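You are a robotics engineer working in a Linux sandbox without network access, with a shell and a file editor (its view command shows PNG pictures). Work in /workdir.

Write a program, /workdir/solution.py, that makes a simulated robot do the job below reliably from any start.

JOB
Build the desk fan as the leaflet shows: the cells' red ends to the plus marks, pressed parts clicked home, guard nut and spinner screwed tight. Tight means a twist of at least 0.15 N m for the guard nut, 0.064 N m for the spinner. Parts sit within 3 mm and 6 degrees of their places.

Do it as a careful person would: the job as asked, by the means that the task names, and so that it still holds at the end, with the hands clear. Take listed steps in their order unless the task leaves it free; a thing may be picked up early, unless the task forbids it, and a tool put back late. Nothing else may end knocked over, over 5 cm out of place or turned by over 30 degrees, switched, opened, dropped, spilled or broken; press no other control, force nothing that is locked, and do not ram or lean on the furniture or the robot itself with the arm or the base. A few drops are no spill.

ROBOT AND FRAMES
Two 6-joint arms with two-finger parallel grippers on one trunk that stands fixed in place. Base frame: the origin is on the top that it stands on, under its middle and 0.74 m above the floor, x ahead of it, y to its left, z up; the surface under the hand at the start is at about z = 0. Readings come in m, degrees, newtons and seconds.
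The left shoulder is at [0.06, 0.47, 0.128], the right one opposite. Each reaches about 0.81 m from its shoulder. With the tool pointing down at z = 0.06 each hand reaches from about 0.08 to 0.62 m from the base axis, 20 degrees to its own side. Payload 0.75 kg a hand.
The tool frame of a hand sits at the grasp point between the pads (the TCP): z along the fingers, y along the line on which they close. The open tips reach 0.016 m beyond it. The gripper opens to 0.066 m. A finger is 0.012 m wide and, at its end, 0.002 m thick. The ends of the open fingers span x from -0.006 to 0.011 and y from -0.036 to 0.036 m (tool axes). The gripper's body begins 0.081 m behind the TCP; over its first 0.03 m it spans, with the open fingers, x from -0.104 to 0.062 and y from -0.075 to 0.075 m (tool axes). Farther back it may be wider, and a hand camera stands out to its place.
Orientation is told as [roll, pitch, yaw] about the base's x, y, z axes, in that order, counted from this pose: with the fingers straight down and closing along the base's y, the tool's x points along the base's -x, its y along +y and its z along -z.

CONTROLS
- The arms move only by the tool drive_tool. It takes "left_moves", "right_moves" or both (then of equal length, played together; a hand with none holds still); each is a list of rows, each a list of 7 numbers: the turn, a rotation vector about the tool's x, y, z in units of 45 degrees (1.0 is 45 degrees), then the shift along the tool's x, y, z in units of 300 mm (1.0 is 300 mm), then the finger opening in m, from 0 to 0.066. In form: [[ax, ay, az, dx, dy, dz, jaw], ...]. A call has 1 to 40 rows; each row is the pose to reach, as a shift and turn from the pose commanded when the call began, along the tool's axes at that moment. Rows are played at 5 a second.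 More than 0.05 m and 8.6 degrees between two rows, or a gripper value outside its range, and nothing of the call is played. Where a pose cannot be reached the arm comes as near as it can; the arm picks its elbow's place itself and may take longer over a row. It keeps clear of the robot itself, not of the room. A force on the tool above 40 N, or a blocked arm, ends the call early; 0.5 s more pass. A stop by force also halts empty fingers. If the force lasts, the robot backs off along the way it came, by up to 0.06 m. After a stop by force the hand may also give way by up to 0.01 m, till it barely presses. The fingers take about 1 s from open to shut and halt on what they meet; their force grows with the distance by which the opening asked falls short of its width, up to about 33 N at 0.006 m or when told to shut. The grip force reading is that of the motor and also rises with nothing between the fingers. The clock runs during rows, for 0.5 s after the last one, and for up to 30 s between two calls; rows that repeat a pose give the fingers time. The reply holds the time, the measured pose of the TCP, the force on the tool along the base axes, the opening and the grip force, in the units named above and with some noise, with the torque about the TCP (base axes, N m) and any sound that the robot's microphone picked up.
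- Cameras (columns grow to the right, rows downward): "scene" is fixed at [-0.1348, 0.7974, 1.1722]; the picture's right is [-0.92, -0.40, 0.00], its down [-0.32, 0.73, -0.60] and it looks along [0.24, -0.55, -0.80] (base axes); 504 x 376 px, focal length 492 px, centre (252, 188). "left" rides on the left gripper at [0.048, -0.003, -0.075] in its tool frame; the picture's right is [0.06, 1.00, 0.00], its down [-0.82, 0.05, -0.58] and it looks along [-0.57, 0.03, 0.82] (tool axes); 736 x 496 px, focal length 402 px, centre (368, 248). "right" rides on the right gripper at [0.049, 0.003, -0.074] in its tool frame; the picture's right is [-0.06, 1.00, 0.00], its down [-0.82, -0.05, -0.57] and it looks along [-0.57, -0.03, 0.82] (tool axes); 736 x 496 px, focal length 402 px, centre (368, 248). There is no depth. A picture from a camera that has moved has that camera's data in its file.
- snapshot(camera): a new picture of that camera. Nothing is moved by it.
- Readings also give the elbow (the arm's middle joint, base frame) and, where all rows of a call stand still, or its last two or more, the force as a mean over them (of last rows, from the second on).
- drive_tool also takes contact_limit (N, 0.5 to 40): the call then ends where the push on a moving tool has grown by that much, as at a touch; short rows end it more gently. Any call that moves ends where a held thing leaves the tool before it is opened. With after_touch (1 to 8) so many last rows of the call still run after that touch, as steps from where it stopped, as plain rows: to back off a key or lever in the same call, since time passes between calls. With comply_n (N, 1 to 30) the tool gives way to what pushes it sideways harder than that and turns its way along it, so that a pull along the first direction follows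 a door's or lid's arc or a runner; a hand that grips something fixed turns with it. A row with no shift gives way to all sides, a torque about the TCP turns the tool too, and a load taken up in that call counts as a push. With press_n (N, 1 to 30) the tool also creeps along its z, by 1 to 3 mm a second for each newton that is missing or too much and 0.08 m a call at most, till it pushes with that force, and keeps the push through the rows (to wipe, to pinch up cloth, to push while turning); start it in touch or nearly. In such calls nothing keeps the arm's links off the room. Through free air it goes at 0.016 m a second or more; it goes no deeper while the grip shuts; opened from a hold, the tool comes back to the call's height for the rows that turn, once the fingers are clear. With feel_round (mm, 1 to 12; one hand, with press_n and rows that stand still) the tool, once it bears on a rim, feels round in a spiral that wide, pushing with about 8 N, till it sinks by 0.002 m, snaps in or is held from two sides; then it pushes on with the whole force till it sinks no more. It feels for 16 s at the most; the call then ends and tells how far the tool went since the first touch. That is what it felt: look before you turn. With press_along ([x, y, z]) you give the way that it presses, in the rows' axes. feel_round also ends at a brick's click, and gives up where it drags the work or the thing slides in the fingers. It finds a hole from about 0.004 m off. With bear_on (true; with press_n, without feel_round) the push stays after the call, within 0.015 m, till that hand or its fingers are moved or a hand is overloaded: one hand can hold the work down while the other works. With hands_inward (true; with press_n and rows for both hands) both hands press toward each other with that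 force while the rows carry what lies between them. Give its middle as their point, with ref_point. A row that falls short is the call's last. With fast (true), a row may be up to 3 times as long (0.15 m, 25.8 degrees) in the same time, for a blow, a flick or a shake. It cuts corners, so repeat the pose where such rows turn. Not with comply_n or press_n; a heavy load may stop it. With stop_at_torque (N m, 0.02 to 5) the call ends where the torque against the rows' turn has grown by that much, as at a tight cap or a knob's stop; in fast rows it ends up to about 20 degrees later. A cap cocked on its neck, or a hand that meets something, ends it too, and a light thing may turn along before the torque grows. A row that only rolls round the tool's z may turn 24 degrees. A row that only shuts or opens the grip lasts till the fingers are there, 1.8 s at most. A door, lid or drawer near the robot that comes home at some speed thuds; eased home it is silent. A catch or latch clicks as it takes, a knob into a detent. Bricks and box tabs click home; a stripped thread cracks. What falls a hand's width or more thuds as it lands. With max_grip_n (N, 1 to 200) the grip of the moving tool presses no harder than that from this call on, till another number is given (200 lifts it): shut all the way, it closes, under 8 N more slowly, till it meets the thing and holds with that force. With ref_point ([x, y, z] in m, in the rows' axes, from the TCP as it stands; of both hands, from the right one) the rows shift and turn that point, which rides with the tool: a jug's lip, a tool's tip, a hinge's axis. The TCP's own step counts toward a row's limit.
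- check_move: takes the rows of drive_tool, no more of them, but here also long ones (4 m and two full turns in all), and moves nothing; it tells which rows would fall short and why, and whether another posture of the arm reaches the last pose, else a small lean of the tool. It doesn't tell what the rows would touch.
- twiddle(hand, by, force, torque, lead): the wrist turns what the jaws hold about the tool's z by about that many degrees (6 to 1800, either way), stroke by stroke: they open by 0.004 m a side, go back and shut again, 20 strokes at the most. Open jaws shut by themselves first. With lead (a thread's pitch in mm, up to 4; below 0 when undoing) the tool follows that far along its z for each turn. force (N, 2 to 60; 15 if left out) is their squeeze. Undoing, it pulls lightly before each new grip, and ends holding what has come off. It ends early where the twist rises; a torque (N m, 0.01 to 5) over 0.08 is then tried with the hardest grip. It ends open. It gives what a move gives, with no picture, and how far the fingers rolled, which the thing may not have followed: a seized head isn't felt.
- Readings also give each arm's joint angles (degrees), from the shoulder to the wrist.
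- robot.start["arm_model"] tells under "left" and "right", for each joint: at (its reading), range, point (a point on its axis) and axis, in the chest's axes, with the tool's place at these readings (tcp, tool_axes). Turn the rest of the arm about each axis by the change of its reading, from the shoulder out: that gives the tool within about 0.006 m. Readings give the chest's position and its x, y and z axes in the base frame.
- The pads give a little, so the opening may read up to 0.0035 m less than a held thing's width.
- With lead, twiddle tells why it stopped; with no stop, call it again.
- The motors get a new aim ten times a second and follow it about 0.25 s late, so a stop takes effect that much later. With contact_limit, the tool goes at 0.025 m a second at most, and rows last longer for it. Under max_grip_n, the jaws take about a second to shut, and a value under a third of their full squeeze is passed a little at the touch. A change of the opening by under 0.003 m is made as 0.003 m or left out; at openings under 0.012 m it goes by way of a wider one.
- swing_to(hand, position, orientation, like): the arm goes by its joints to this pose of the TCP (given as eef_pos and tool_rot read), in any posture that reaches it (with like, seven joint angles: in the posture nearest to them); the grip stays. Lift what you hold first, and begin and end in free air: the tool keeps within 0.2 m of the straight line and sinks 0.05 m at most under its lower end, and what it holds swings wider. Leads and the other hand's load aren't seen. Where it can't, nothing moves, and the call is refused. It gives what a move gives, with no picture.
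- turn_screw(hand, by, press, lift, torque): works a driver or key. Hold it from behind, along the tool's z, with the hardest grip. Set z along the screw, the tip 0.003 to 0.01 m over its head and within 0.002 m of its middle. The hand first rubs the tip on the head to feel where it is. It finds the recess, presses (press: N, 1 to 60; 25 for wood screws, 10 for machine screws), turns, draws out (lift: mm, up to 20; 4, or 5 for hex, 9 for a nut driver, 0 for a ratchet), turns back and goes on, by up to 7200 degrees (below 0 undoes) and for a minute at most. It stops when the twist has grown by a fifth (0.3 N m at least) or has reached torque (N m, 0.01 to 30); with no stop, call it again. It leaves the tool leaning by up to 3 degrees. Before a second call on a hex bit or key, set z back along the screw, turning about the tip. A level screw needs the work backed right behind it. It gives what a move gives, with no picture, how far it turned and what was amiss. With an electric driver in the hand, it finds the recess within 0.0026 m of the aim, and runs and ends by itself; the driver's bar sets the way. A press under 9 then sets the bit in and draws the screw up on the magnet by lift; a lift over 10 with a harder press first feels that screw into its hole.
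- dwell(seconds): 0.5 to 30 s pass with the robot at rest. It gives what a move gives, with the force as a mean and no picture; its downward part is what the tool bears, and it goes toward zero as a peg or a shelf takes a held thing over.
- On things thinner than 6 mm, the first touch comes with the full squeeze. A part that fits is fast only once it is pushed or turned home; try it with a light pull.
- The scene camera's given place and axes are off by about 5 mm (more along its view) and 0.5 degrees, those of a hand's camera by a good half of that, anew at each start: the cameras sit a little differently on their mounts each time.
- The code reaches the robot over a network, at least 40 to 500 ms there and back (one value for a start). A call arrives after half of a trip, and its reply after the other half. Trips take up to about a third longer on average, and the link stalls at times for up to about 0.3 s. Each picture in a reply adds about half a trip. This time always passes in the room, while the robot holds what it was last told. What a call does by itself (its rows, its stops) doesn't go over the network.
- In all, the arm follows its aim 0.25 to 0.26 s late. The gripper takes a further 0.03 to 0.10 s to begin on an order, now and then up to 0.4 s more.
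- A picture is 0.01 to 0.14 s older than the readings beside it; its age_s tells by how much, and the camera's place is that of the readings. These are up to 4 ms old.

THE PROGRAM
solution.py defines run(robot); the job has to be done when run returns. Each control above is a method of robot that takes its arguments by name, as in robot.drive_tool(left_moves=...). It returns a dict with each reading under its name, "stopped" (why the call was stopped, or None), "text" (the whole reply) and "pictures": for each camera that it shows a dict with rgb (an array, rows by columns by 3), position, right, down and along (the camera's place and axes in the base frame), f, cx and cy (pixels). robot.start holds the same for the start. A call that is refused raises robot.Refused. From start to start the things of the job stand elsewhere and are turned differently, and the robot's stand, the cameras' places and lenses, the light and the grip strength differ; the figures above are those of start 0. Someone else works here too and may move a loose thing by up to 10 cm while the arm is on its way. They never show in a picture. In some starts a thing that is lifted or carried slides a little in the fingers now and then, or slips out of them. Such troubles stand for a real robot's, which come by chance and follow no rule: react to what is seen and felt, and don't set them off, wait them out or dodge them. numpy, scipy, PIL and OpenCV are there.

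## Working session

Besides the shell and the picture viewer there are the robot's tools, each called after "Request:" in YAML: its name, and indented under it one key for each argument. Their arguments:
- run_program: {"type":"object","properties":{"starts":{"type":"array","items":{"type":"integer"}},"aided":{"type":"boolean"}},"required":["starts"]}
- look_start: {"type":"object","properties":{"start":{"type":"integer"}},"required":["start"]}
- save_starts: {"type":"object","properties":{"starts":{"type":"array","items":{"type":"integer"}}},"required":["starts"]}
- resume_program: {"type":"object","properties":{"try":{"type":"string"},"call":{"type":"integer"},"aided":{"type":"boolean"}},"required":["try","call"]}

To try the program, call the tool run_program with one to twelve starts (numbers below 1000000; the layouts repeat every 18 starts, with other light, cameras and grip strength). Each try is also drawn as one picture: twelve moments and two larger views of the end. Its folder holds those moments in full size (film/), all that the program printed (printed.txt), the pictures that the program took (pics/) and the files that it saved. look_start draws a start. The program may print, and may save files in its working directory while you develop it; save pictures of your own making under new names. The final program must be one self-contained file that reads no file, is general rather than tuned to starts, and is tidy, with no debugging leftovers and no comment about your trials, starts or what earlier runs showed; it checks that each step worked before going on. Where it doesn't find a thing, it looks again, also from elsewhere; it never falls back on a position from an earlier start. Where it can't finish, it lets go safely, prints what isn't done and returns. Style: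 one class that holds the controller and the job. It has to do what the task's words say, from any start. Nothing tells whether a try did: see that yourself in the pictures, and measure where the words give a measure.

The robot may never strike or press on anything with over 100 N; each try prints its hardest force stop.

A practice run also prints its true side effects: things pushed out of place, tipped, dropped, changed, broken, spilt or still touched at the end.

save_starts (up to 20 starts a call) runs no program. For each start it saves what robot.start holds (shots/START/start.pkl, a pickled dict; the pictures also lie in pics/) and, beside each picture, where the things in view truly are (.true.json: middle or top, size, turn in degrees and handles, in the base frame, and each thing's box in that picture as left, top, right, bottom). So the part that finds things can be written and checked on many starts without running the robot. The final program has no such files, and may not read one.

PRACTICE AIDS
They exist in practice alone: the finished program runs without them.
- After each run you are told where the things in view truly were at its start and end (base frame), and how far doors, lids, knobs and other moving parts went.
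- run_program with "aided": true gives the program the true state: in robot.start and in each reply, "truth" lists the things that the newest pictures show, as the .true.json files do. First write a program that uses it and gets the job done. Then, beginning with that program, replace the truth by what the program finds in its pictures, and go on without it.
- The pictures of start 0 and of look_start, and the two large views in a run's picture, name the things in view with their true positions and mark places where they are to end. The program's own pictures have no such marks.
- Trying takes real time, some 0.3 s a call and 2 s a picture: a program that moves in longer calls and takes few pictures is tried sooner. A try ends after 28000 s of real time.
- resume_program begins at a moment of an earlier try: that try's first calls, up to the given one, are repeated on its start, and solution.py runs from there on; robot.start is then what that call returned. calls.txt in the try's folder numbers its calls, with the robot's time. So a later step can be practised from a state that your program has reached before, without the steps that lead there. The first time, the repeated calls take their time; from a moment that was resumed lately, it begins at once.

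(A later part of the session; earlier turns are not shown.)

```bash
cd /workdir; cat src/50_arm.py
```

```text
# ---------------------------------------------------------------- arms
# Joints: waist, shoulder, elbow, forearm roll, wrist pitch, wrist roll.

SHOULDERS = {"left": np.array([60.0, 470.0, 128.0]), "right": np.array([60.0, -470.0, 128.0])}
UPPER_ARM, FOREARM, WRIST, KINK = 305.85, 300.0, 199.8, 11.22
JOINT_ENDS = np.array([[-174, -103, 16, -174, 3, -174], [174, 69, 177, 174, 125, 174]])
JOINT_RANGE = np.array([[-170, -98, 26, -70, 18, -165], [170, 66, 170, 70, 122, 165]])
LEVEL_RANGE = np.array([[-170, -98, 26, -150, 30, -165], [170, 66, 170, 150, 115, 165]])
STIFFNESS = np.array([43, 265, 227, 10.4, 37, 10.4])  # N m per radian
PLAY = np.array([0.14, 1.05, 0.39, 0.13, 0.25, 0.2])
SAG = np.array([0, -1.0, -0.3, 0, 0, 0])
STILL = np.array([0.015, 0.02, 0.03, 0.04, 0.04, 0.15])
LAZY = np.array([0, 0, 1.5, 0.5, 0, 0.4])
WIDEST = 66.0
FINGER_GREY = np.array([0.97, 1.0, 0.92])

# Balls (x, y, z, radius) that fill a shut finger and the rest of the hand, in the tool's frame.
FINGER_BALLS = np.array([(-1, 1, 16, 1.2), (7, 1, 16, 1.2), (-2.5, 3, 9, 2.5), (7.5, 3, 9, 2.5), (-4, 5.5, -1, 4.5),
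                         (8, 5.5, -1, 4.5), (-7, 9, -14, 6.5), (9, 9, -14, 6.5), (-10, 13, -31, 9.5),
                         (10, 13, -31, 9.5), (-12, 15, -55, 15), (17, 15, -55, 15)])
HAND_BALLS = np.array([(0, -55, -103, 24), (0, -20, -103, 24), (0, 20, -103, 24), (0, 55, -103, 24), (42, 0, -92, 24),
                       (42, 0, -125, 26), (-45, 0, -115, 30), (-80, 0, -118, 30), (0, 0, -145, 45), (0, 0, -200, 45)])


def joint_frames(hand, q):
    """For each joint a frame on its axis, and last the tool's frame."""
    frames = [shift(*SHOULDERS[hand]) @ rot_z(q[0])]
    for link in (rot_y(q[1] + KINK), shift(z=UPPER_ARM) @ rot_y(q[2] - KINK), shift(z=FOREARM) @ rot_z(q[3]),
                 rot_y(q[4]), rot_z(q[5]), shift(z=WRIST)):
        frames.append(frames[-1] @ link)
    return frames


def forward(hand, q):
    return joint_frames(hand, q)[-1]


def joint_twists(hand, q, frame):
    """How a frame that rides on the tool moves, in its own axes, per degree of each joint."""
    return np.column_stack([adjoint(inverse(frame) @ at)[:, 3 + axis]
                            for at, axis in zip(joint_frames(hand, q), (2, 1, 1, 2, 1, 2))])


def solve(hand, tool):
    """The joints that give the tool this pose; a pose beyond reach gets a straight arm."""
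    wrist = carry(tool, (0, 0, -WRIST)) - SHOULDERS[hand]
    bend = np.arccos(np.clip((wrist @ wrist - UPPER_ARM ** 2 - FOREARM ** 2) / (2 * UPPER_ARM * FOREARM), -1, 1))
    lift = (np.arctan2(np.hypot(*wrist[:2]), wrist[2])
            - np.arctan2(FOREARM * np.sin(bend), UPPER_ARM + FOREARM * np.cos(bend)))
    rest = inverse(rot_z(bearing(wrist)) @ rot_y(np.degrees(lift + bend))) @ tool
    return np.r_[bearing(wrist), np.degrees(lift) - KINK, np.degrees(bend) + KINK, bearing(rest[:2, 2]),
                 tilt_of(rest), bearing((-rest[2, 0], rest[2, 1]))]


def from_base(arm, t):
    return norm(t[:2, 3] - SHOULDERS[arm.name][:2])


def slack(arm, tool, limits=JOINT_RANGE):
    """By how many degrees the nearest joint stays within its range; below zero the pose is out of reach.

    The elbow's degrees count less: the straighter it is, the more of its friction reads as a force."""
    q = solve(arm.name, tool) - arm.offsets[:6]
    return min(((q - limits[0]) / (1, 1, 3, 1, 1, 1)).min(), (limits[1] - q).min(), (from_base(arm, tool) - 100) / 4)


def aimed(arm, goal, q, movers):
    """The joints q, with the movers so changed that the finger tips, or the part that they hold, lie as at the goal.

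    Two movers leave the height as it comes."""
    q, frame, count = q.copy(), arm.grip if arm.part else TIPS, len(movers)
    for _ in range(2):
        at = shift(*(forward(arm.name, q) @ frame)[:3, 3])
        q[movers] += np.linalg.solve(joint_twists(arm.name, q, at)[:count, movers], (goal @ frame - at)[:count, 3])
    return q


def straight(hand, start, end, count):
    """Joints along the tool's straight way from one pose to another."""
    turn = turn_of(inverse(start) @ end)
    return [solve(hand, pose((start @ spin(k * turn))[:3, :3], start[:3, 3] + k * (end[:3, 3] - start[:3, 3])))
            for k in np.linspace(0, 1, count + 1)]


def paced(hand, path, speed):
    """The path's points for one row after the other: about `speed` mm apart, and easing in and out."""
    path = np.array(path)
    steps = np.abs(np.diff(path, axis=0))
    tools = [forward(hand, q) for q in path]
    moves = np.array([twist_of(inverse(a) @ b) for a, b in zip(tools, tools[1:])])
    cost = np.maximum(np.linalg.norm(moves[:, :3], axis=1) / speed,
                      np.maximum(np.linalg.norm(moves[:, 3:], axis=1), steps.max(1)) / 7.5)
    marks = np.r_[0, np.cumsum(cost + 1e-6)]
    count = int(np.ceil(marks[-1])) + (2 if marks[-1] > 2 else 0)
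    rates = np.minimum(np.minimum(np.arange(1, count + 1), np.arange(count, 0, -1)) / 3, 1)
    return [np.array([np.interp(m, marks, joint) for joint in path.T]) for m in np.cumsum(rates) / rates.sum() * marks[-1]]


def hand_balls(gap):
    finger = FINGER_BALLS + (0, gap / 2, 0, 0)
    return np.vstack([finger, finger * (1, -1, 1, 1), HAND_BALLS])


def finger_corners(gap, side, z):
    """The corners of a finger's cross-section at a place along the tool."""
    middle, share = TIPS[0, 3], (TIPS[2, 3] - z) / 46
    return rectangle(middle - 5 - 16.1 * share, middle + 5 + 9.5 * share,
                     side * (gap / 2 + 4.5 * share), side * (gap / 2 + 1.8 + 19.8 * share), z)


def fingers_shape(gap):
    fingers = [solid(finger_corners(gap, s, TIPS[2, 3]) + finger_corners(gap, s, -29), DARK) for s in (1, -1)]
    both = trimmed(shape(*fingers), lambda x, y, z: z > -19)
    both.edges[:, 12] = 0
    return both


def finger_mask(view, tool, gap):
    """The pixels that the fingers hide."""
    mask = np.zeros(view.image.shape[:2], np.uint8)
    for s in (1, -1):
        root = [c for z in (-43, -70) for c in rectangle(-26, 32, s * (gap / 2 + 5), s * (gap / 2 + 27), z)]
        for corners in (finger_corners(gap, s, TIPS[2, 3]) + finger_corners(gap, s, -43), finger_corners(gap, s, -32) + root):
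            pixels = np.clip(project(view, carry(tool, corners)), -5000, 5000)
            cv2.fillConvexPoly(mask, cv2.convexHull(np.round(pixels).astype(np.int32)), 1)
    return cv2.dilate(mask, np.ones((9, 9)))


def white_balance(view, tool, gap):
    """The gains that take the camera's colour cast away, going by the grey of the fingers."""
    colour = np.median(view.image[cv2.erode(finger_mask(view, tool, gap), np.ones((41, 41))) > 0], axis=0)
    return FINGER_GREY * colour[1] / colour


# ---------------------------------------------------------------- calibration
# The joints read a little off and the cameras sit a little off. Both are constant, so they follow
# from sightings of things that stand still on the mat, and of the fingers.

OFFSET_SIGMAS = np.r_[1.5, 1.0, 1.0, 3.5, 3.5, 3.5, 4, 4, 4, 0.35, 0.35, 0.35]
SIGHT_SIGMAS = np.array([0.35, 0.35, 0.35, 0.08, 0.08, 0.08])


def sighting(samples, noise=SIGHT_SIGMAS):
    """What the view tells of the body's pose as seen from the camera.

    Its `spot` is to stand for the body's place on the mat; it stays None for the fingers."""
    view, item = samples.view, samples.body
    gaps, weights = misfit(samples, 0.8)
    slopes = sensitivities(samples)[0] * np.sqrt(weights / 2.5)[:, None]
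    known, pull = slopes.T @ slopes, slopes.T @ (gaps * np.sqrt(weights / 2.5))
    relative = inverse(view.pose) @ item.pose
    size_error = (0.3 + 3 * ramp(relative[2, 3], 220, 300)) / np.ptp(samples.pixels, axis=0).max()
    blur = noise + (0, 0, size_error * relative[2, 3], 0, 0, 0)
    spread = adjoint(inverse(relative)) * blur
    soften = np.linalg.inv(np.eye(6) + known @ spread @ spread.T)
    return SimpleNamespace(arm=view.arm, joints=view.joints, relative=relative, known=soften @ known, pull=soften @ pull,
                           spot=None)


def camera_of(arm, joints):
    return forward(arm.name, joints + arm.offsets[:6]) @ arm.mount @ from_twist(arm.offsets[6:])


def calibrate(arms, sightings):
    """Sets the arms' offsets and the spots' poses so that they explain the sightings."""
    spots = list({id(s.spot): s.spot for s in sightings if s.spot is not None}.values())
    start = {id(node): 12 * k for k, node in enumerate(arms)}
    start.update({id(spot): 12 * len(arms) + 6 * k for k, spot in enumerate(spots)})
    size = 12 * len(arms) + 6 * len(spots)
    for tolerance in (3000, 300, 60, 20, 20):
        matrix, vector = np.zeros((size, size)), np.zeros(size)

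        def add(index, slopes, known, pull):
            matrix[np.ix_(index, index)] += slopes.T @ known @ slopes
            vector[index] += slopes.T @ pull

        for arm in arms:
            add(start[id(arm)] + np.arange(12), np.eye(12), np.diag(OFFSET_SIGMAS ** -2), -arm.offsets / OFFSET_SIGMAS ** 2)
        for spot in spots:
            firm = np.array([100, 100, 0.3, 0.1, 0.1, 30]) ** -2.0
            upright = twist_of(inverse(spot.pose) @ shift(*spot.pose[:2, 3]) @ rot_z(yaw_of(spot.pose)))
            add(start[id(spot)] + np.arange(6), np.eye(6), np.diag(firm), firm * upright)
        for s in sightings:
            joints, camera = s.joints + s.arm.offsets[:6], camera_of(s.arm, s.joints)
            index = start[id(s.arm)] + np.arange(12)
            slopes = -np.c_[joint_twists(s.arm.name, joints, camera @ s.relative), adjoint(inverse(s.relative))]
            if s.spot is None:
                where, slopes[:, :6] = forward(s.arm.name, joints), 0
            else:
                where, index, slopes = s.spot.pose, np.r_[index, start[id(s.spot)] + np.arange(6)], np.c_[slopes, np.eye(6)]
            miss = twist_of(inverse(camera @ s.relative) @ where)
            s.misfit = miss @ s.known @ miss
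            trust = 1 / (1 + s.misfit / tolerance)
            add(index, slopes, trust * s.known, trust * (s.pull - s.known @ miss))
        doubt = np.linalg.inv(matrix)
        change = doubt @ vector
        for arm in arms:
            own = slice(start[id(arm)], start[id(arm)] + 12)
            arm.offsets, arm.doubt = arm.offsets + change[own], doubt[own, own]
        for spot in spots:
            spot.pose = spot.pose @ from_twist(change[start[id(spot)]:][:6])
```

```bash
cd /workdir; sed -n 1,270p src/60_builder.py
```

```text
# ---------------------------------------------------------------- the robot and the job

STAND = np.array([disc(52, 900)] + [disc(r, top, at[:2]) for at in SHOULDERS.values() for r, top in ((108, 80), (80, 190))])
NEAREST_LEAFLET = (385, -290, 290)
# Poses of the left tool (x, y, z, yaw, lean) that show its half of the mat; the right tool mirrors them.
VANTAGES = np.array([(170, 160, 300, 0, 15), (400, 230, 270, 45, 20), (450, 440, 300, -90, 15),
                     (540, 410, 280, -165, 20), (330, 330, 310, -135, 20), (370, 100, 310, -165, 20)])
DETOURS = np.array([(0, 0, 0, 0, 0), (-30, 30, -30, 20, -5), (-30, -10, -50, -15, 0)])
# Ways to look at a point: the tool's yaw, its lean and the pitch of the arm's plane.
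OUTLOOKS = ((0, 0, 10), (90, 10, 20), (150, 0, 30), (-90, 10, 20))
LEANS = ((0,), (10, -10), (20, -20), (30, -30), (40, -40))
# Twists by which a part may lie off its seat.
ASKEW = np.array([(0, 0, 0, 0, 0, 0), (0, 0, 7, 0, 0, 0)] + [np.r_[0, 0, 5, 0, 0, 0] + sign * size * np.eye(6)[axis]
                 for axis, size in ((0, 5), (1, 5), (3, 10), (4, 10)) for sign in (1, -1)])
IDEAL_AXIS = np.array([240, 5])
STROKE = (-150, 120)
PINCH_GAP = 46.0
# With a straighter elbow, the shoulder's friction under the weight of the foot reads as an overload.
LOADED_ELBOW = 66.0


class Setback(Exception):
    """A step went wrong; another try may put it right."""


def alike(thing, t, mm, degrees):
    """Whether the thing stands at that pose, as far as its looks tell."""
    return (norm(thing.pose[:2, 3] - t[:2, 3]) < mm
            and abs(wrap(yaw_of(thing.pose) - yaw_of(t), thing.kind.period or 1)) < degrees)


def apart(thing, other):
    """The least distance between the outlines of two things, seen from above."""
    return min(distances(a.kind.blocks, upright(a.pose), carry(upright(b.pose, -99), b.kind.rim)).min()
               for a, b in ((thing, other), (other, thing)))


def loaded(arm):
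    return arm.part is not None and arm.part.name == "foot"


def tipped(arm):
    """By how many degrees the held part has turned between the pads."""
    return tilt_of(inverse(arm.first_grip) @ arm.grip)


def imagined(name, t):
    return SimpleNamespace(kind=KIT[name], pose=t)


class FanBuilder:
    def __init__(self, robot):
        self.robot, self.reply = robot, robot.start
        self.arms = [self.new_arm(name) for name in SHOULDERS]
        self.parts, self.fan, self.fixtures, self.walls = [], [], [], [wedge(*NEAREST_LEAFLET)]
        self.sightings, self.tried, self.site, self.last_seen, self.clicks, self.sweeps = [], [], None, None, 0, 0
        self.steps = [("finding the parts", "survey"), ("placing the foot", "place_foot")]
        self.steps += [(f"fitting the {'second ' * index}{name}", "install", name, index)
                       for name, sort in KIT.items() for index in range(len(sort.seats))]

    # ------------------------------------------------------------ readings and plain moves

    def new_arm(self, name):
        read, view = self.read_tool(name), make_view(self.reply["pictures"][name])
        return SimpleNamespace(name=name, side=np.sign(SHOULDERS[name][1]), aim=read, adrift=True, parked=False,
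                               mount=inverse(read) @ view.pose, balance=white_balance(view, read, WIDEST),
                               offsets=np.zeros(12), doubt=np.diag(OFFSET_SIGMAS ** 2), sag=SAG.copy(),
                               jaw=WIDEST, part=None, grip=None, first_grip=None, width=0.0)

    def call(self, control, **arguments):
        """Uses a control, and keeps count of the joints that are heard to click home or to come apart."""
        reply = getattr(self.robot, control)(**arguments)
        heard = str(reply.get("heard"))
        self.clicks += heard.count("snap") - heard.count("pop")
        if control not in ("snapshot", "check_move"):
            self.reply = reply
        return reply

    def read_tool(self, name):
        rot = Rotation.from_euler("xyz", self.reply[name + "_tool_rot"], degrees=True).as_matrix()
        return pose(rot, 1000 * np.array(self.reply[name + "_eef_pos"])) @ DOWN

    def read_joints(self, arm):
        return solve(arm.name, self.read_tool(arm.name))

    def joints(self, arm):
        return self.read_joints(arm) + arm.offsets[:6]

    def tool(self, arm):
        """Where the tool truly is."""
        return forward(arm.name, self.joints(arm))

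    def gap(self, arm):
        return 1000 * self.reply[arm.name + "_grip_width"]

    def rows(self, arm, aims):
        moves = [twist_of(inverse(arm.aim) @ aim) for aim in aims]
        return {arm.name + "_moves": [np.r_[move[3:] / 45, move[:3] / 300, arm.jaw / 1000].tolist() for move in moves]}

    def play(self, arm, aims, **options):
        """Commands one tool pose a row. False tells that the arm was stopped or fell short."""
        steps, last, longer = [], arm.aim, 3 if options.get("fast") else 1
        for aim in aims:
            move = twist_of(inverse(last) @ aim)
            count = int(np.ceil(max(norm(move[:3]) / 49, norm(move[3:]) / 8.4, 0.5) / longer))
            steps += [last @ from_twist(move * k / count) for k in range(1, count + 1)]
            last = aim
        arm.parked = False
        for first in range(0, len(steps), 40):
            reply = self.call("drive_tool", **self.rows(arm, steps[first:first + 40]), **options)
            arm.aim = steps[:first + 40][-1]
            cut = reply["stopped"] or any("as far as" in key for key in reply)
            if cut:
                self.take_command(arm)
            self.check_grip(arm, cut)
            if cut:
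                return False
        return True

    def take_command(self, arm):
        """Makes the commanded pose known again after a call that changed it by itself."""
        arm.aim, arm.adrift = forward(arm.name, self.read_joints(arm) + arm.sag), True
        angles = Rotation.from_matrix((arm.aim @ DOWN)[:3, :3]).as_euler("xyz", degrees=True)
        try:
            self.call("swing_to", hand=arm.name, position=(arm.aim[:3, 3] / 1000).tolist(), orientation=angles.tolist())
        except self.robot.Refused:
            arm.aim = self.read_tool(arm.name)
        else:
            arm.adrift = False

    def check_grip(self, arm, wait=False):
        """Fingers that have closed further than the part allows have lost it."""
        if arm.part and wait:
            self.play(arm, [arm.aim] * 5)
        if arm.part and self.gap(arm) < min(0.8 * arm.width, arm.width - 1.3):
            part, arm.part = arm.part, None
            part.pose = self.tool(arm) @ arm.grip
            if part.seat is not None and norm((part.pose - self.place_of(part))[:3, 3]) < 40:
                raise Setback(f"the {part.name} slipped out of the fingers at its place")
            self.lose(part, "slipped out of the fingers")

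    def follow(self, arm, path, rest=2, free=True):
        """Takes the joints along a path, leading each by its sag and its play, and rests them there."""
        start = here = self.joints(arm)
        heading, aims = np.zeros(6), []
        for q in np.clip(path, *JOINT_ENDS + arm.offsets[:6] - arm.sag + np.outer((1, -1), PLAY)):
            moving = np.abs(q - here) > STILL
            heading, here = np.where(moving, np.sign(q - here), heading), np.where(moving, q, here)
            aims.append(here - arm.offsets[:6] + arm.sag + heading * PLAY)
        if rest:
            aims += aims[-1:] * (rest - 1) + [aims[-1] - heading * PLAY * (0, 1, 1, 0, 0, 0)]
        done = self.play(arm, [forward(arm.name, aim) for aim in aims])
        if free and not done and norm((self.tool(arm) - forward(arm.name, here))[:3, 3]) > 12:
            raise Setback(f"the {arm.name} arm was held up on its way")
        if free and done and rest and not arm.adrift:
            trust = ramp(np.abs(here - start).max(), -20, 15)
            arm.sag = np.clip(arm.sag + trust * (here - self.joints(arm)), SAG - 2, SAG + 2)
        return done

    def glide(self, arm, goal, speed=12, rest=2, free=True):
        """Takes the tool straight to a pose."""
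        start = self.tool(arm)
        count = 1 + int(norm(goal[:3, 3] - start[:3, 3]) / 15 + norm(turn_of(inverse(start) @ goal)) / 10)
        return self.follow(arm, paced(arm.name, straight(arm.name, start, goal, count), speed), rest, free)

    def rise(self, arm, by):
        tool = self.tool(arm)
        self.glide(arm, self.lifted(arm, tool, tool[2, 3] + by), speed=8 if loaded(arm) else 20)

    def miss(self, arm, goal):
        """How far the finger tips, or the part that they hold, lie from their place at the goal."""
        return ((self.tool(arm) - goal) @ (arm.grip if arm.part else TIPS))[:3, 3]

    def nearby(self, arm, goal):
        """Joints for a pose close by. Since joints start with a jerk, those that can be spared stay as they are."""
        here, exact = self.joints(arm), solve(arm.name, goal)
        return aimed(arm, goal, np.where(np.abs(exact - here) < LAZY, here, exact), [0, 1, 4])

    def creep(self, arm, goal, free=True):
        self.follow(arm, paced(arm.name, [self.joints(arm), self.nearby(arm, goal)], 12), free=free)

    def trim(self, arm, goal, movers=(0, 4), free=True):
        """Takes up most of a small miss with the joints that move finely: the waist and those of the wrist."""
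        here = self.joints(arm)
        self.follow(arm, [here + 0.8 * (aimed(arm, goal, here, list(movers)) - here)], free=free)

    def sink(self, arm, goal, within=0.5, deep=1.0):
        """Comes down on a pose in ever shorter steps."""
        for tries in range(16):
            miss, slackness = self.miss(arm, goal), 1 + max(tries - 6, 0) / 5
            if miss[2] > 4:
                self.glide(arm, raised(goal, 6 if miss[2] > 10 else 2.5))
            elif abs(miss[2]) > deep * slackness:
                self.creep(arm, raised(goal, 0.3 if miss[2] > 0 else 1))
            elif norm(miss[:2]) > within * slackness:
                self.trim(arm, goal)
            else:
                return
        raise Setback(f"the {arm.name} hand does not get to its place")

    def roll(self, arm, by, pace=24, **options):
        """Turns the wrist alone."""
        count = max(1, int(np.ceil(abs(by) / pace)))
        aims = [arm.aim @ rot_z(by * k / count) for k in range(1, count + 1)]
        return self.play(arm, aims + aims[-1:] * 3, fast=abs(by) / count > 8, **options)

    def set_jaw(self, arm, width):
        arm.jaw = float(np.clip(width, 0, WIDEST))
        self.play(arm, [arm.aim] * 2)

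    def push(self, arm, force, over=None, along=-UP):
        """Bears down with so many N, where the tool is or straight over a pose. Only `along` makes for a side load."""
        goal = self.tool(arm)
        if over is not None:
            goal = raised(over, goal[2, 3] - over[2, 3])
        q = self.nearby(arm, goal)
        levers = along @ joint_twists(arm.name, q, shift(*(goal @ TIPS)[:3, 3]))[:3] * np.degrees(1) / 1000
        give = np.degrees(levers * force / STIFFNESS)
        play = arm.sag + PLAY * np.where(np.abs(levers) > 0.05, np.sign(levers), 0)
        start, end = solve(arm.name, arm.aim), q - arm.offsets[:6] + play + give
        return self.play(arm, [forward(arm.name, start + (end - start) * min(k / 3, 1)) for k in range(1, 6)])

    # ------------------------------------------------------------ keeping clear

    def holder(self, part):
        return next((arm for arm in self.arms if arm.part is part), None)

    def standing(self, *without):
        """The parts on the mat or in the fan, but for those named."""
        return [p for p in self.parts if not self.holder(p) and all(p is not other for other in without)]

    def loose(self, *without):
        return self.standing(*without, *self.fan)

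    def clearance(self, tool, gap, things, arm=None):
        """The least distance of a hand, with what that arm holds, from the things and from the room."""
        balls = hand_balls(gap)
        if arm and arm.part:
            points = carry(arm.grip, arm.part.kind.rim)
            balls = np.vstack([balls, np.c_[points, np.zeros(len(points))]])
        points = carry(tool, balls[:, :3])
        rooms = [distances(thing.kind.blocks, thing.pose, points) for thing in things]
        rooms += [(planes[:, :3] @ points.T + planes[:, 3:]).max(0) for planes in self.walls]
        rooms += [distances(STAND, np.eye(4), points)] + [points[:, 2]] * bool(arm)
        return (np.min(rooms, axis=0) - balls[:, 3]).min()

    def lifted(self, arm, tool, level):
        """The pose raised to a level, and drawn toward the shoulder as far as it takes to keep the elbow bent."""
        high = raised(tool, max(level - tool[2, 3], 0))
        inward = unit(np.r_[SHOULDERS[arm.name][:2] - tool[:2, 3], 0])
        carrying = arm.part and arm.part.seat is None
        bend = min(solve(arm.name, tool)[2] - 1, LOADED_ELBOW if loaded(arm) else 50) if carrying else 0
        for pull in range(0, 200, 5):
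            if solve(arm.name, shift(*pull * inward) @ high)[2] > max(bend, JOINT_RANGE[0, 2]):
                return shift(*pull * inward) @ high
        return tool

    def travel(self, arm, goal, rest=2, alone=True):
        """Goes up, over and down to a pose by the lowest way that is clear, the other arm being out of the way."""
        if alone:
            self.park(self.arms[arm is self.arms[0]])
        if arm.adrift:
            self.take_command(arm)
        start, things, ways = self.tool(arm), self.standing() + self.fixtures, []
        for level in (0, 70, 100, 130, 160, 190, 220, 250, 280):
            ends = [self.lifted(arm, end, level) for end in (start, goal)]
            over = np.linspace(*[solve(arm.name, end) for end in ends], 16)
            room = min(self.clearance(forward(arm.name, q), WIDEST, things, arm) for q in over)
            ways.append((min(room, 22) - level / 100, ends, over))
            if room >= 22:
```

```bash
cd /workdir; sed -n 271,520p src/60_builder.py
```

```text
                break
        _, ends, over = max(ways, key=lambda way: way[0])
        legs = [straight(arm.name, start, ends[0], 6), over, straight(arm.name, ends[1], goal, 6)]
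        self.follow(arm, [q for leg in legs if np.ptp(leg, axis=0).max() > 0.01 or leg is over
                          for q in paced(arm.name, leg, 15 if loaded(arm) else 35)], rest)

    def meets_itself(self, arm, tool):
        """Whether the robot tells that the arm would meet its own base on coming down to the pose."""
        if from_base(arm, tool) > 240:
            return False
        self.park(arm)
        closer = shift(*6 * unit((SHOULDERS[arm.name] - tool[:3, 3]) * (1, 1, 0))) @ tool
        down = [solve(arm.name, raised(closer, up)) - arm.offsets[:6] for up in range(72, -4, -15)]
        here = self.read_joints(arm)
        over = np.r_[down[0][0], here[1:5], down[0][5]]
        way = [(here + over) / 2, over] + down
        return "body" in self.call("check_move", **self.rows(arm, [forward(arm.name, q) for q in way]))["text"]

    def park(self, arm):
        if not arm.parked:
            self.travel(arm, shift(280, 437 * arm.side, 200) @ DOWN, rest=0, alone=False)
            arm.parked = True

    # ------------------------------------------------------------ looking

    def look(self, arm):
        view = make_view(self.call("snapshot", camera=arm.name)["pictures"][arm.name], arm.balance)
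        view.arm, view.joints, view.gap = arm, self.read_joints(arm), self.gap(arm)
        return self.orient(view)

    def orient(self, view):
        """Gives the view the camera's pose as the present calibration has it."""
        arm = view.arm
        view.tool, view.read = forward(arm.name, view.joints + arm.offsets[:6]), camera_of(arm, view.joints)
        slopes = np.c_[joint_twists(arm.name, view.joints + arm.offsets[:6], view.read), np.eye(6)]
        view.sigmas = np.sqrt(np.diag(slopes @ arm.doubt @ slopes.T) + (1.5 * SIGHT_SIGMAS) ** 2)
        view.pose = view.read.copy()
        view.mask = finger_mask(view, view.tool, view.gap)
        return view

    def look_from(self, arm, tools):
        """A view from the first of these poses that is within reach and clear, as a list of one or none."""
        for tool in tools:
            if slack(arm, tool) > 0 and self.clearance(tool, WIDEST, self.standing(), arm) > 22:
                arm.jaw = arm.jaw if arm.part else WIDEST
                self.travel(arm, tool)
                return [self.look(arm)]
        return []

    def look_round(self, arm, point, distance):
        """Views of a point from one side after the other."""
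        plane = rot_z(bearing(point - SHOULDERS[arm.name]))
        for yaw, lean, pitch in OUTLOOKS:
            tools = [plane @ rot_y(-pitch - more) @ rot_z(arm.side * yaw) @ DOWN @ rot_y(lean) for more in (0, 10, 20, 30, -10)]
            ahead = carry(arm.mount, distance * unit((0, -0.2, 1)))
            yield from self.look_from(arm, [shift(*point - carry(tool, ahead)) @ tool for tool in tools])

    def sweep(self, arm, detour):
        """Views of the arm's half of the mat."""
        views = []
        for vantage in VANTAGES:
            views += self.look_from(arm, [shift(x, arm.side * y, z) @ rot_z(arm.side * yaw) @ DOWN @ rot_y(lean)
                                          for x, y, z, yaw, lean in (vantage + detour, vantage)])
        return views

    def free_arms(self, point):
        """The arms that hold nothing, the one nearer to the point first."""
        return sorted((arm for arm in self.arms if not arm.part), key=lambda arm: norm(point - SHOULDERS[arm.name]))

    def sight(self, view, thing, reach=0):
        """Fits a thing that stands on the mat to the view, within so many pixels of where it is believed to be."""
        item = body(thing.kind.shape, thing.pose)
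        others = [body(p.kind.shape, p.pose, free=False, grow=1.5) for p in self.standing(thing)]
        if reach:
            slide(view, item, others, reach)
        return settle(view, thing.kind, item, others)

    def sight_fingers(self, view):
        """Finds the camera's place in the hand from the fingers in the picture."""
        view.mask, view.pose = None, view.read.copy()
        item = body(fingers_shape(view.gap), view.tool, free=False)
        pixels, _ = best_shift(view, item, [], 36)
        view.pose = view.pose @ shift(*-pixels / 4)
        found = fit([(view, item)], [tie(None, view, view.read, OFFSET_SIGMAS[6:])], reaches=(16, 10, 6, 3))[0]
        if found.share > 0.7:
            self.sightings.append(sighting(found.samples, 0.2 * SIGHT_SIGMAS))
        self.orient(view)

    def note(self, part, finds):
        """Keeps what the fits tell of the part's place, for calibrating."""
        for found in finds:
            if found.sighting and part.pose[2, 3] < 1:
                found.sighting.spot = part.spot
                self.sightings.append(found.sighting)

    def recalibrate(self, views=()):
        calibrate(self.arms, self.sightings)
        for part in self.loose():
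            if any(s.spot is part.spot for s in self.sightings):
                part.pose = upright(part.spot.pose)
        for view in views:
            self.orient(view)

    def missing(self, names=KIT):
        return [name for name in names if sum(p.name == name for p in self.parts) < KIT[name].count]

    def take_stock(self, views, names):
        """Adds the parts of the named kinds that the views agree on, and calibrates on them."""
        reach = 8 + 18 * max((view.sigmas[3:].max() for view in views), default=0)
        finds = []
        for find in (f for view in views for f in hunt(view, names, self.standing())):
            if not any(f.kind is find.kind and alike(f, find.pose, 4, 8) for f in finds):
                find.views = [view for view in views if shown_share(view, find) > 0.5]
                find.checks = [self.sight(view, find, reach) for view in find.views]
                find.support = sum(check.score or -0.15 * (check.count > 60) for check in find.checks)
                finds.append(find)
        for find in sorted(finds, key=lambda f: -f.support):
            sort = find.kind
            if find.support > 0.3 and self.missing([sort.name]) and all(
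                    distances(p.kind.blocks, p.pose, [find.pose[:3, 3]])[0] > 0.5 * sort.core for p in self.loose()):
                cradled = sort.name == "cell" and np.mean(
                    [mat_beside(view, check.pose) for view, check in zip(find.views, find.checks) if check.good]) < 0.4
                part = SimpleNamespace(name=sort.name, kind=sort, pose=upright(find.pose, CRADLE * cradled),
                                       spot=SimpleNamespace(pose=find.pose), seat=None, rise=0.0)
                self.parts.append(part)
                self.note(part, find.checks)
        self.recalibrate(views)

    def lose(self, part, why):
        self.parts = [p for p in self.parts if p is not part]
        self.fan = [p for p in self.fan if p is not part]
        self.last_seen = upright(part.pose)[:3, 3]
        raise Setback(f"the {part.name} {why}")

    def search(self):
        """Looks for the parts that are missing: first round the place where one was lost, then everywhere."""
        arms = self.free_arms(self.last_seen)
        for view in self.look_round(arms[0], self.last_seen, 300):
            self.take_stock([view], self.missing())
            if not self.missing():
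                return
        self.sweeps += 1
        for arm in arms:
            self.take_stock(self.sweep(arm, DETOURS[self.sweeps % len(DETOURS)]), self.missing())
            if not self.missing():
                return
        raise Setback("not found: " + ", ".join(self.missing()))

    def locate(self, arm, part, reach=0):
        """Measures from close by where a part is, and tells whether that is still where it was."""
        view = self.look(arm)
        if part.seat is not None:
            return bool(self.sight_fan(view, part))
        for pixels, looser in ((reach, 0), (80, 0), (80, 3)):
            view.sigmas[2] += looser
            found = self.sight(view, part, pixels)
            if found.good:
                break
        else:
            self.lose(part, "is not where it was")
        stayed = alike(part, found.pose, 12, 8)
        part.pose = found.pose if part.kind.period else shift(*found.pose[:3, 3]) @ rot_z(yaw_of(part.pose))
        part.spot = SimpleNamespace(pose=part.pose)
        return stayed

    def sight_held(self, view, guess, sigmas, reaches):
        """Fits the part in the hand, starting from a guess of how it lies there."""
        view.pose, view.free = view.read.copy(), False
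        item = body(view.arm.part.kind.shape, view.tool @ guess)
        found = fit([(view, item)], [tie(None, item, item.pose, sigmas, inverse(guess) @ TIPS)], reaches=reaches)[0]
        found.grip, view.free = inverse(view.tool) @ item.pose, True
        return found

    def measure_grip(self, view, again=True):
        """Finds how the part lies in the hand. It may have slid between the pads, or turned about them."""
        arm = view.arm
        found = self.sight_held(view, arm.grip, (1.5, 0.3, 1.5, 1, 2, 1.5), (12, 8, 5, 3))
        steady = (0.25, 0.25, 0.12, 0.5, 0.3, 0.5) if again else (1.0, 0.3, 1.5, 0.5, 0.3, 1.5)
        unmoved = self.sight_held(view, arm.grip, steady, (6, 3) if again else (12, 8, 5, 3))
        found = unmoved if unmoved.share > found.share - 0.08 else found
        for spread in (1, 2):
            if found.share < 0.65:
                others = [self.sight_held(view, TIPS @ from_twist(spread * np.array([x, 0, z, 0, turn, 0])) @ inverse(TIPS) @ arm.grip,
                                          (3, 0.5, 3, 5, 8, 5), (16, 10, 6, 3))
                          for x, z, turn in product((-5, 0, 5), (0, 3, 6), (-12, 0, 12))]
                found = max([found] + [f for f in others if f.count > 25 and f.share > max(found.share + 0.1, 0.62)],
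                            key=lambda f: f.share)
        if found.share < 0.5:
            raise Setback(f"the {arm.part.name} is not seen in the hand")
        arm.grip = found.grip @ rot_z(0 if arm.part.kind.period else -yaw_of(inverse(arm.grip) @ found.grip))
        return found

    def fitted(self, name):
        return [p for p in self.fan if p.name == name]

    def place_of(self, part):
        """The part's place in the fan, going by the part that carries it."""
        parent = self.fitted(part.kind.parent)[0]
        return upright(parent.pose @ inverse(parent.seat) @ part.seat, part.seat[2, 3])

    def sight_fan(self, view, doubtful=None):
        """Fits the fan as far as it is built, and moves it to where the hand sees it. False if it is not there.

        A doubtful part is left free to be off its place; the fit of that part is returned."""
        arm, view.pose = view.arm, view.read.copy()
        parts = self.fan + [doubtful] * (doubtful is not None and all(p is not doubtful for p in self.fan))
        bodies = [body(p.kind.built, p.pose) for p in parts]
        ties = [tie(None, view, view.read, view.sigmas), tie(None, bodies[0], upright(parts[0].pose), (1, 1, 0.3, 0.1, 0.1, 1.5))]
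        for part, item in zip(parts[1:], bodies[1:]):
            carrier = [p.name for p in parts].index(part.kind.parent)
            play = (3, 3, 2, 3, 3, 6) if part is doubtful else (0.15,) * 6 if part.kind.clicks else (0.5, 0.5, 0.5, 0.4, 0.4, 0.8)
            ties.append(tie(bodies[carrier], item, inverse(parts[carrier].seat) @ raised(part.seat, part.rise), play))
        held = [body(arm.part.kind.shape, view.tool @ arm.grip, free=False, grow=1.0)] if arm.part else []
        finds = fit([(view, item) for item in bodies], ties, held, (14, 9, 5, 3), most=350)
        sure = [found for found, part in zip(finds, parts) if part is not doubtful]
        if sum(found.count * (found.share - 0.42) for found in sure) < 15:
            return False
        for part, item in zip(parts, bodies):
            part.pose = view.read @ inverse(view.pose) @ item.pose
        return next((found for found, part in zip(finds, parts) if part is doubtful), finds[0])

    def watch_fan(self, view, doubtful=None):
        """Sights the fan before the hand goes to it. If it has moved, it is looked for and the step begins anew."""
        found = self.sight_fan(view, doubtful)
        if not found:
            self.find_fan()
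            raise Setback("the fan had moved")
        return found

    def find_fan(self):
        """Looks for the fan from the side, in case it has slid or turned."""
        foot = self.fan[0]
        middle = carry(foot.pose, (0, 15, 40))
        for arm in self.free_arms(middle):
            for view in self.look_round(arm, middle, 250):
                before, guesses = [p.pose for p in self.fan], []
                for yaw in range(-72, 73, 6):
                    item = body(foot.kind.shape, foot.pose @ on_axis(0) @ rot_z(yaw) @ inverse(on_axis(0)))
                    guesses.append((slide(view, item, [], 170), item.pose))
                for _, guess in sorted(guesses, key=lambda g: -g[0])[:2]:
                    for part in self.fan:
                        part.pose = guess @ raised(part.seat, part.rise)
                    found = self.sight_fan(view)
                    if found and found.share > 0.6 and found.count > 100:
                        return
                for part, t in zip(self.fan, before):
                    part.pose = t
        raise Setback("the fan is not seen")
```

```bash
cd /workdir; sed -n 1,260p src/70_job.py
```

```text
    # ------------------------------------------------------------ picking up and setting down

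    def round_about(self, part):
        """What the hand has to keep clear of while it takes the part: not what the part lies on."""
        near = 40 if part.pose[2, 3] > 1 else 0
        fixtures = [f for f in self.fixtures if distances(f.kind.blocks, f.pose, [upright(part.pose)[:3, 3]])[0] > near]
        return fixtures + (self.standing(part) if part.seat is None else self.loose(part))

    def appraise(self, arm, part, hold, lean, things):
        """How good a grip is, with the fingers leaning about the line on which they close. None if it is no good."""
        grasp = raised(hold.tips, 5 * abs(np.sin(np.radians(lean)))) @ rot_y(lean) @ inverse(TIPS)
        tool = part.pose @ grasp
        reach = min(slack(arm, tool), slack(arm, raised(tool, 30)))
        if reach < 0:
            return None
        gaps = np.minimum(hold.width + np.array([20, 12, 7] if part.seat is None else [part.kind.opening]), WIDEST)
        room, gap = max((min(self.clearance(tool, gap, things), (gap - hold.width) / 2), gap) for gap in gaps)
        key = (arm.name, id(part), id(hold), lean)
        q = solve(arm.name, tool)
        flaws = 4 * max(self.tried.count(key) - 1, 0) + max(LOADED_ELBOW - q[2], 0) / 2 * (part.name == "foot")
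        score = min(room, 8) + min(reach, 12) / 2 - abs(lean) / 4 - abs(q[5]) / 100 - hold.cost - flaws
        return SimpleNamespace(score=score, easy=min(room, reach) > 3 and not flaws, key=key, arm=arm, width=hold.width,
                               grasp=grasp, gap=gap) if room > 1.5 else None

    def placing(self, arm, part, grip, goal):
        """Of the turns in which a part, held thus, fits a goal, the one that suits the arm best. None if none does.

        A plan keeps more to spare than is needed once the part is in the hand."""
        in_fan, spare, options = goal[2, 3] > 1, -2 * (arm.part is part), []
        things = self.fixtures + (self.loose(part) if in_fan else self.standing(part))
        gap = min(part.kind.grips[0].width + part.kind.opening, WIDEST)
        for turn in part.kind.turns:
            tool = goal @ rot_z(turn) @ inverse(grip)
            reach = min(slack(arm, raised(tool, up)) for up in (0, part.kind.entry + 25))
            if reach > spare and self.clearance(tool, gap, things) > 1 + spare:
                room = self.clearance(raised(tool, 8), gap, self.fan if in_fan else things)
                options.append((min(reach, 12) + min(room, 6) - abs(solve(arm.name, tool)[5]) / 60, turn))
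        return rot_z(max(options)[1]) if options else None

    def choose(self, part, goals):
        """The best hand and grip to take the part to one of the goals, upright if that can be."""
        things, chosen = self.round_about(part), []
        for leans in LEANS:
            plans = [self.appraise(arm, part, hold, lean, things)
                     for arm in self.free_arms(part.pose[:3, 3]) for hold in part.kind.grips for lean in leans]
            for plan in sorted(filter(None, plans), key=lambda plan: -plan.score):
                if (any(self.placing(plan.arm, part, inverse(plan.grasp), goal) is not None for goal in goals)
                        and not self.meets_itself(plan.arm, part.pose @ plan.grasp)):
                    chosen.append(plan)
                    break
            if chosen and chosen[-1].easy:
                break
        return max(chosen, key=lambda plan: plan.score, default=None)

    def take(self, part, goals):
        """Picks the part up so that it can be brought to one of the goals. Returns the arm, or None if no grip serves."""
        if self.holder(part):
            return self.holder(part)
        plan = self.choose(part, goals)
        if plan is None:
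            return None
        self.tried.append(plan.key)
        arm, tool = plan.arm, part.pose @ plan.grasp
        arm.jaw = WIDEST
        self.travel(arm, self.lifted(arm, tool, tool[2, 3] + 60))
        stayed = self.locate(arm, part, 40)
        if stayed:
            arm.jaw = plan.gap
            over = np.clip(part.kind.height + 8 - (plan.grasp @ TIPS)[2, 3], 15, 22)
            self.glide(arm, raised(part.pose @ plan.grasp, over), speed=20)
            stayed = self.locate(arm, part)
        if not stayed:
            raise Setback(f"the {part.name} has moved")
        self.sink(arm, part.pose @ plan.grasp)
        grip = inverse(self.tool(arm)) @ part.pose
        grip[1, 3] = inverse(plan.grasp)[1, 3]
        self.set_jaw(arm, 0)
        self.play(arm, [arm.aim] * 2)
        if not max(plan.width - 4, 1) < self.gap(arm) < plan.width + 2:
            self.set_jaw(arm, plan.gap)
            raise Setback(f"the fingers have not got hold of the {part.name}")
        arm.part, arm.grip, arm.first_grip, arm.width = part, grip, grip, self.gap(arm)
        self.rise(arm, 35)
        self.measure_grip(self.look(arm), again=False)
        return arm

    def let_go(self, arm, part):
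        self.push(arm, 0)
        arm.part = None
        self.set_jaw(arm, self.gap(arm) + part.kind.opening)
        self.rise(arm, 45)

    def set_down(self, arm, goals):
        """Stands the held part on the mat, at the first of the goals that the arm can serve.

        A part that has swung between the pads swings back as it meets the mat."""
        def grip():
            return arm.first_grip if tipped(arm) > 12 else arm.grip

        part = arm.part
        turns = ((goal, self.placing(arm, part, grip(), goal)) for goal in goals)
        goal = next((goal @ turn for goal, turn in turns if turn is not None), None)
        if goal is None:
            raise Setback(f"there is no place to set the {part.name} down")
        self.travel(arm, raised(goal, 25) @ inverse(grip()))
        with suppress(Setback):
            self.measure_grip(self.look(arm))
            self.sink(arm, raised(goal, 2) @ inverse(grip()), within=1.0)
        if arm.part is None:
            raise Setback(f"the {part.name} slipped out of the fingers")
        self.glide(arm, raised(goal, -1.5) @ inverse(grip()), free=False)
        part.pose, part.seat = upright(self.tool(arm) @ grip()), None
        self.let_go(arm, part)
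        self.locate(arm, part, 30)

    def hinders(self, thing, site, margin=0):
        """Whether a part would lie under the foot, or too near the guards when its turn comes."""
        guard, names = imagined("back guard", site @ on_axis(0)), list(KIT)
        if norm((thing.pose - site)[:2, 3]) > thing.kind.radius + 190:
            return False
        if names.index(thing.kind.name) > names.index("back guard") and (
                apart(thing, guard) < 12 + margin
                or distances(guard.kind.blocks, guard.pose, [thing.pose[:3, 3]])[0] < 58 + margin):
            return True
        return apart(thing, imagined("foot", site)) < 22 + margin

    def free_spots(self, part):
        """Some clear places for the part, within easy reach and not far from where it is."""
        here, spots = part.pose[:2, 3], []
        others = self.standing(part) + self.fixtures
        places = [np.array([x, y]) for x in range(120, 521, 20) for y in range(-420, 421, 20)]
        for at in sorted(places, key=lambda at: norm(at - here)):
            spot = imagined(part.name, shift(*at) @ rot_z(yaw_of(part.pose)))
            rim = carry(spot.pose, spot.kind.rim)
            if (240 < min(norm(at - shoulder[:2]) for shoulder in SHOULDERS.values()) < 500
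                    and all(norm(at - other[:2, 3]) > 30 for other in spots)
                    and distances(STAND, np.eye(4), rim).min() > 75
                    and all((planes[:, :3] @ rim.T + planes[:, 3:]).max(0).min() > 40 for planes in self.walls)
                    and not self.hinders(spot, self.site, 12) and all(apart(spot, other) > 28 for other in others)):
                spots.append(spot.pose)
                if len(spots) == 10:
                    break
        return spots

    def relocate(self, part):
        """Takes the foot to the site, and any other part to a clear place. Failing that, it goes back where it stood."""
        spots = [self.site] if part.name == "foot" else self.free_spots(part)
        arm = self.take(part, spots)
        if arm is None:
            raise Setback(f"the {part.name} cannot be moved")
        self.set_down(arm, spots + [part.pose] * bool(part.pose[2, 3] < 1))

    # ------------------------------------------------------------ joining

    def line_up(self, arm):
        """Measures the part in the hand and the fan under it, in one picture."""
        view = self.look(arm)
        self.measure_grip(view)
        self.watch_fan(view)

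    def over_place(self, arm, up):
        """The tool's pose that has the held part so high over its place, and there clear of its spring."""
        return self.place_of(arm.part) @ shift(arm.part.kind.spring * (up > 0), 0, up) @ inverse(arm.grip)

    def height(self, arm):
        return self.miss(arm, self.over_place(arm, 0))[2]

    def check_level(self, arm):
        if tipped(arm) > 3 + 2 * len(self.tried):
            raise Setback(f"the {arm.part.name} has tipped in the fingers")

    def approach(self, arm, seat):
        """Brings the held part to just over its seat. Since it hides much of the fan, the first look is from aside."""
        self.check_level(arm)
        part, entry = arm.part, arm.part.kind.entry
        part.seat, turn = seat, self.placing(arm, part, arm.grip, self.fan[0].pose @ seat)
        if turn is None:
            raise Setback(f"the {part.name} cannot reach its place as it is held")
        part.seat = seat @ turn
        aside = [self.over_place(arm, entry + 45) @ shift(25, y) for y in (70, -70)]
        for view in self.look_from(arm, sorted(aside, key=lambda tool: from_base(arm, tool))):
            self.watch_fan(view)
        self.travel(arm, self.over_place(arm, entry + 22))
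        self.line_up(arm)
        self.sink(arm, self.over_place(arm, entry + 8), within=1.0, deep=2.0)
        self.line_up(arm)
        self.check_level(arm)
        self.sink(arm, self.over_place(arm, entry + 2))

    def lower(self, arm):
        """Works the held part down toward its seat, until it is there or gets no further."""
        clicks, lowest, stalls = self.clicks, self.height(arm), 0
        while self.clicks == clicks and lowest > 1.5 and stalls < 3:
            goal = self.over_place(arm, max(self.height(arm) - 4 - stalls, 0.5))
            self.creep(arm, goal, free=False)
            if norm(self.miss(arm, goal)[:2]) > 0.7:
                self.trim(arm, goal, free=False)
            lowest, stalls = (self.height(arm), 0) if self.height(arm) < lowest - 0.8 else (lowest, stalls + 1)

    def bear_down(self, arm):
        """Pushes on the held part, and harder whenever it stops, until it clicks or has had what its kind takes."""
        sort, clicks, force = arm.part.kind, self.clicks, 3
        while self.clicks == clicks and force <= sort.force:
            before = self.height(arm)
            along = -UP - 0.35 * (sort.spring > 0 and force > 3) * self.place_of(arm.part)[:3, 0]
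            if not self.push(arm, force, self.over_place(arm, 0.5 * (force == 3)), along):
                return
            if self.height(arm) < -4 or (force > 10 and self.height(arm) > sort.stall):
                return
            force += 4 * (self.height(arm) > before - 1.5)

    def insert(self, arm):
        """Lowers the held part into its seat, pushes it down there and lets go."""
        part, sort, clicks = arm.part, arm.part.kind, self.clicks
        self.lower(arm)
        if self.clicks == clicks:
            self.bear_down(arm)
        home = self.clicks > clicks
        if sort.force > 10 and not home:
            with suppress(Setback):
                self.measure_grip(self.look(arm))
        if not home and (sort.spring or self.height(arm) > sort.stall):
            self.push(arm, 0)
            self.rise(arm, sort.entry + 15)
            raise Setback(f"the {part.name} does not go in")
        part.rise = max(self.height(arm), 0) if sort.thread else 2.2 * (sort.name == "clip" and not home)
        part.pose = raised(self.place_of(part), part.rise)
        self.fan.append(part)
        self.let_go(arm, part)
        if not home:
            self.verify(arm, part)

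    def seated(self, arm, part):
        """Whether a part that has been left in the fan sits at its place. If it is not there at all, it is lost."""
        askew = []
        for view in chain([self.look(arm)], self.look_round(arm, carry(self.place_of(part), part.kind.shape.middle), 200)):
            for guess in ASKEW:
                part.pose = raised(self.place_of(part), part.rise) @ from_twist(guess)
                found = self.sight_fan(view, part)
                if not found or found.share > 0.6:
                    break
            if not found:
                self.find_fan()
            elif found.count > 25 and found.share > 0.6:
                miss = twist_of(inverse(raised(self.place_of(part), part.rise)) @ part.pose)
                if (norm(miss[:2]) < 2 and -4 < miss[2] < 2.2 and norm(miss[3:5]) < 3.5
                        and (part.kind.period != 180 or abs(miss[5]) < 4)):
                    return True
                askew.append(part.pose)
                if len(askew) == 2:
                    break
        if not askew:
            self.lose(part, "is not in its place")
        part.pose = askew[-1]
        return False

    def verify(self, arm, part):
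        """A part that does not sit at its place is no longer counted to the fan."""
        if not self.seated(arm, part):
            self.fan = [p for p in self.fan if p is not part]
```

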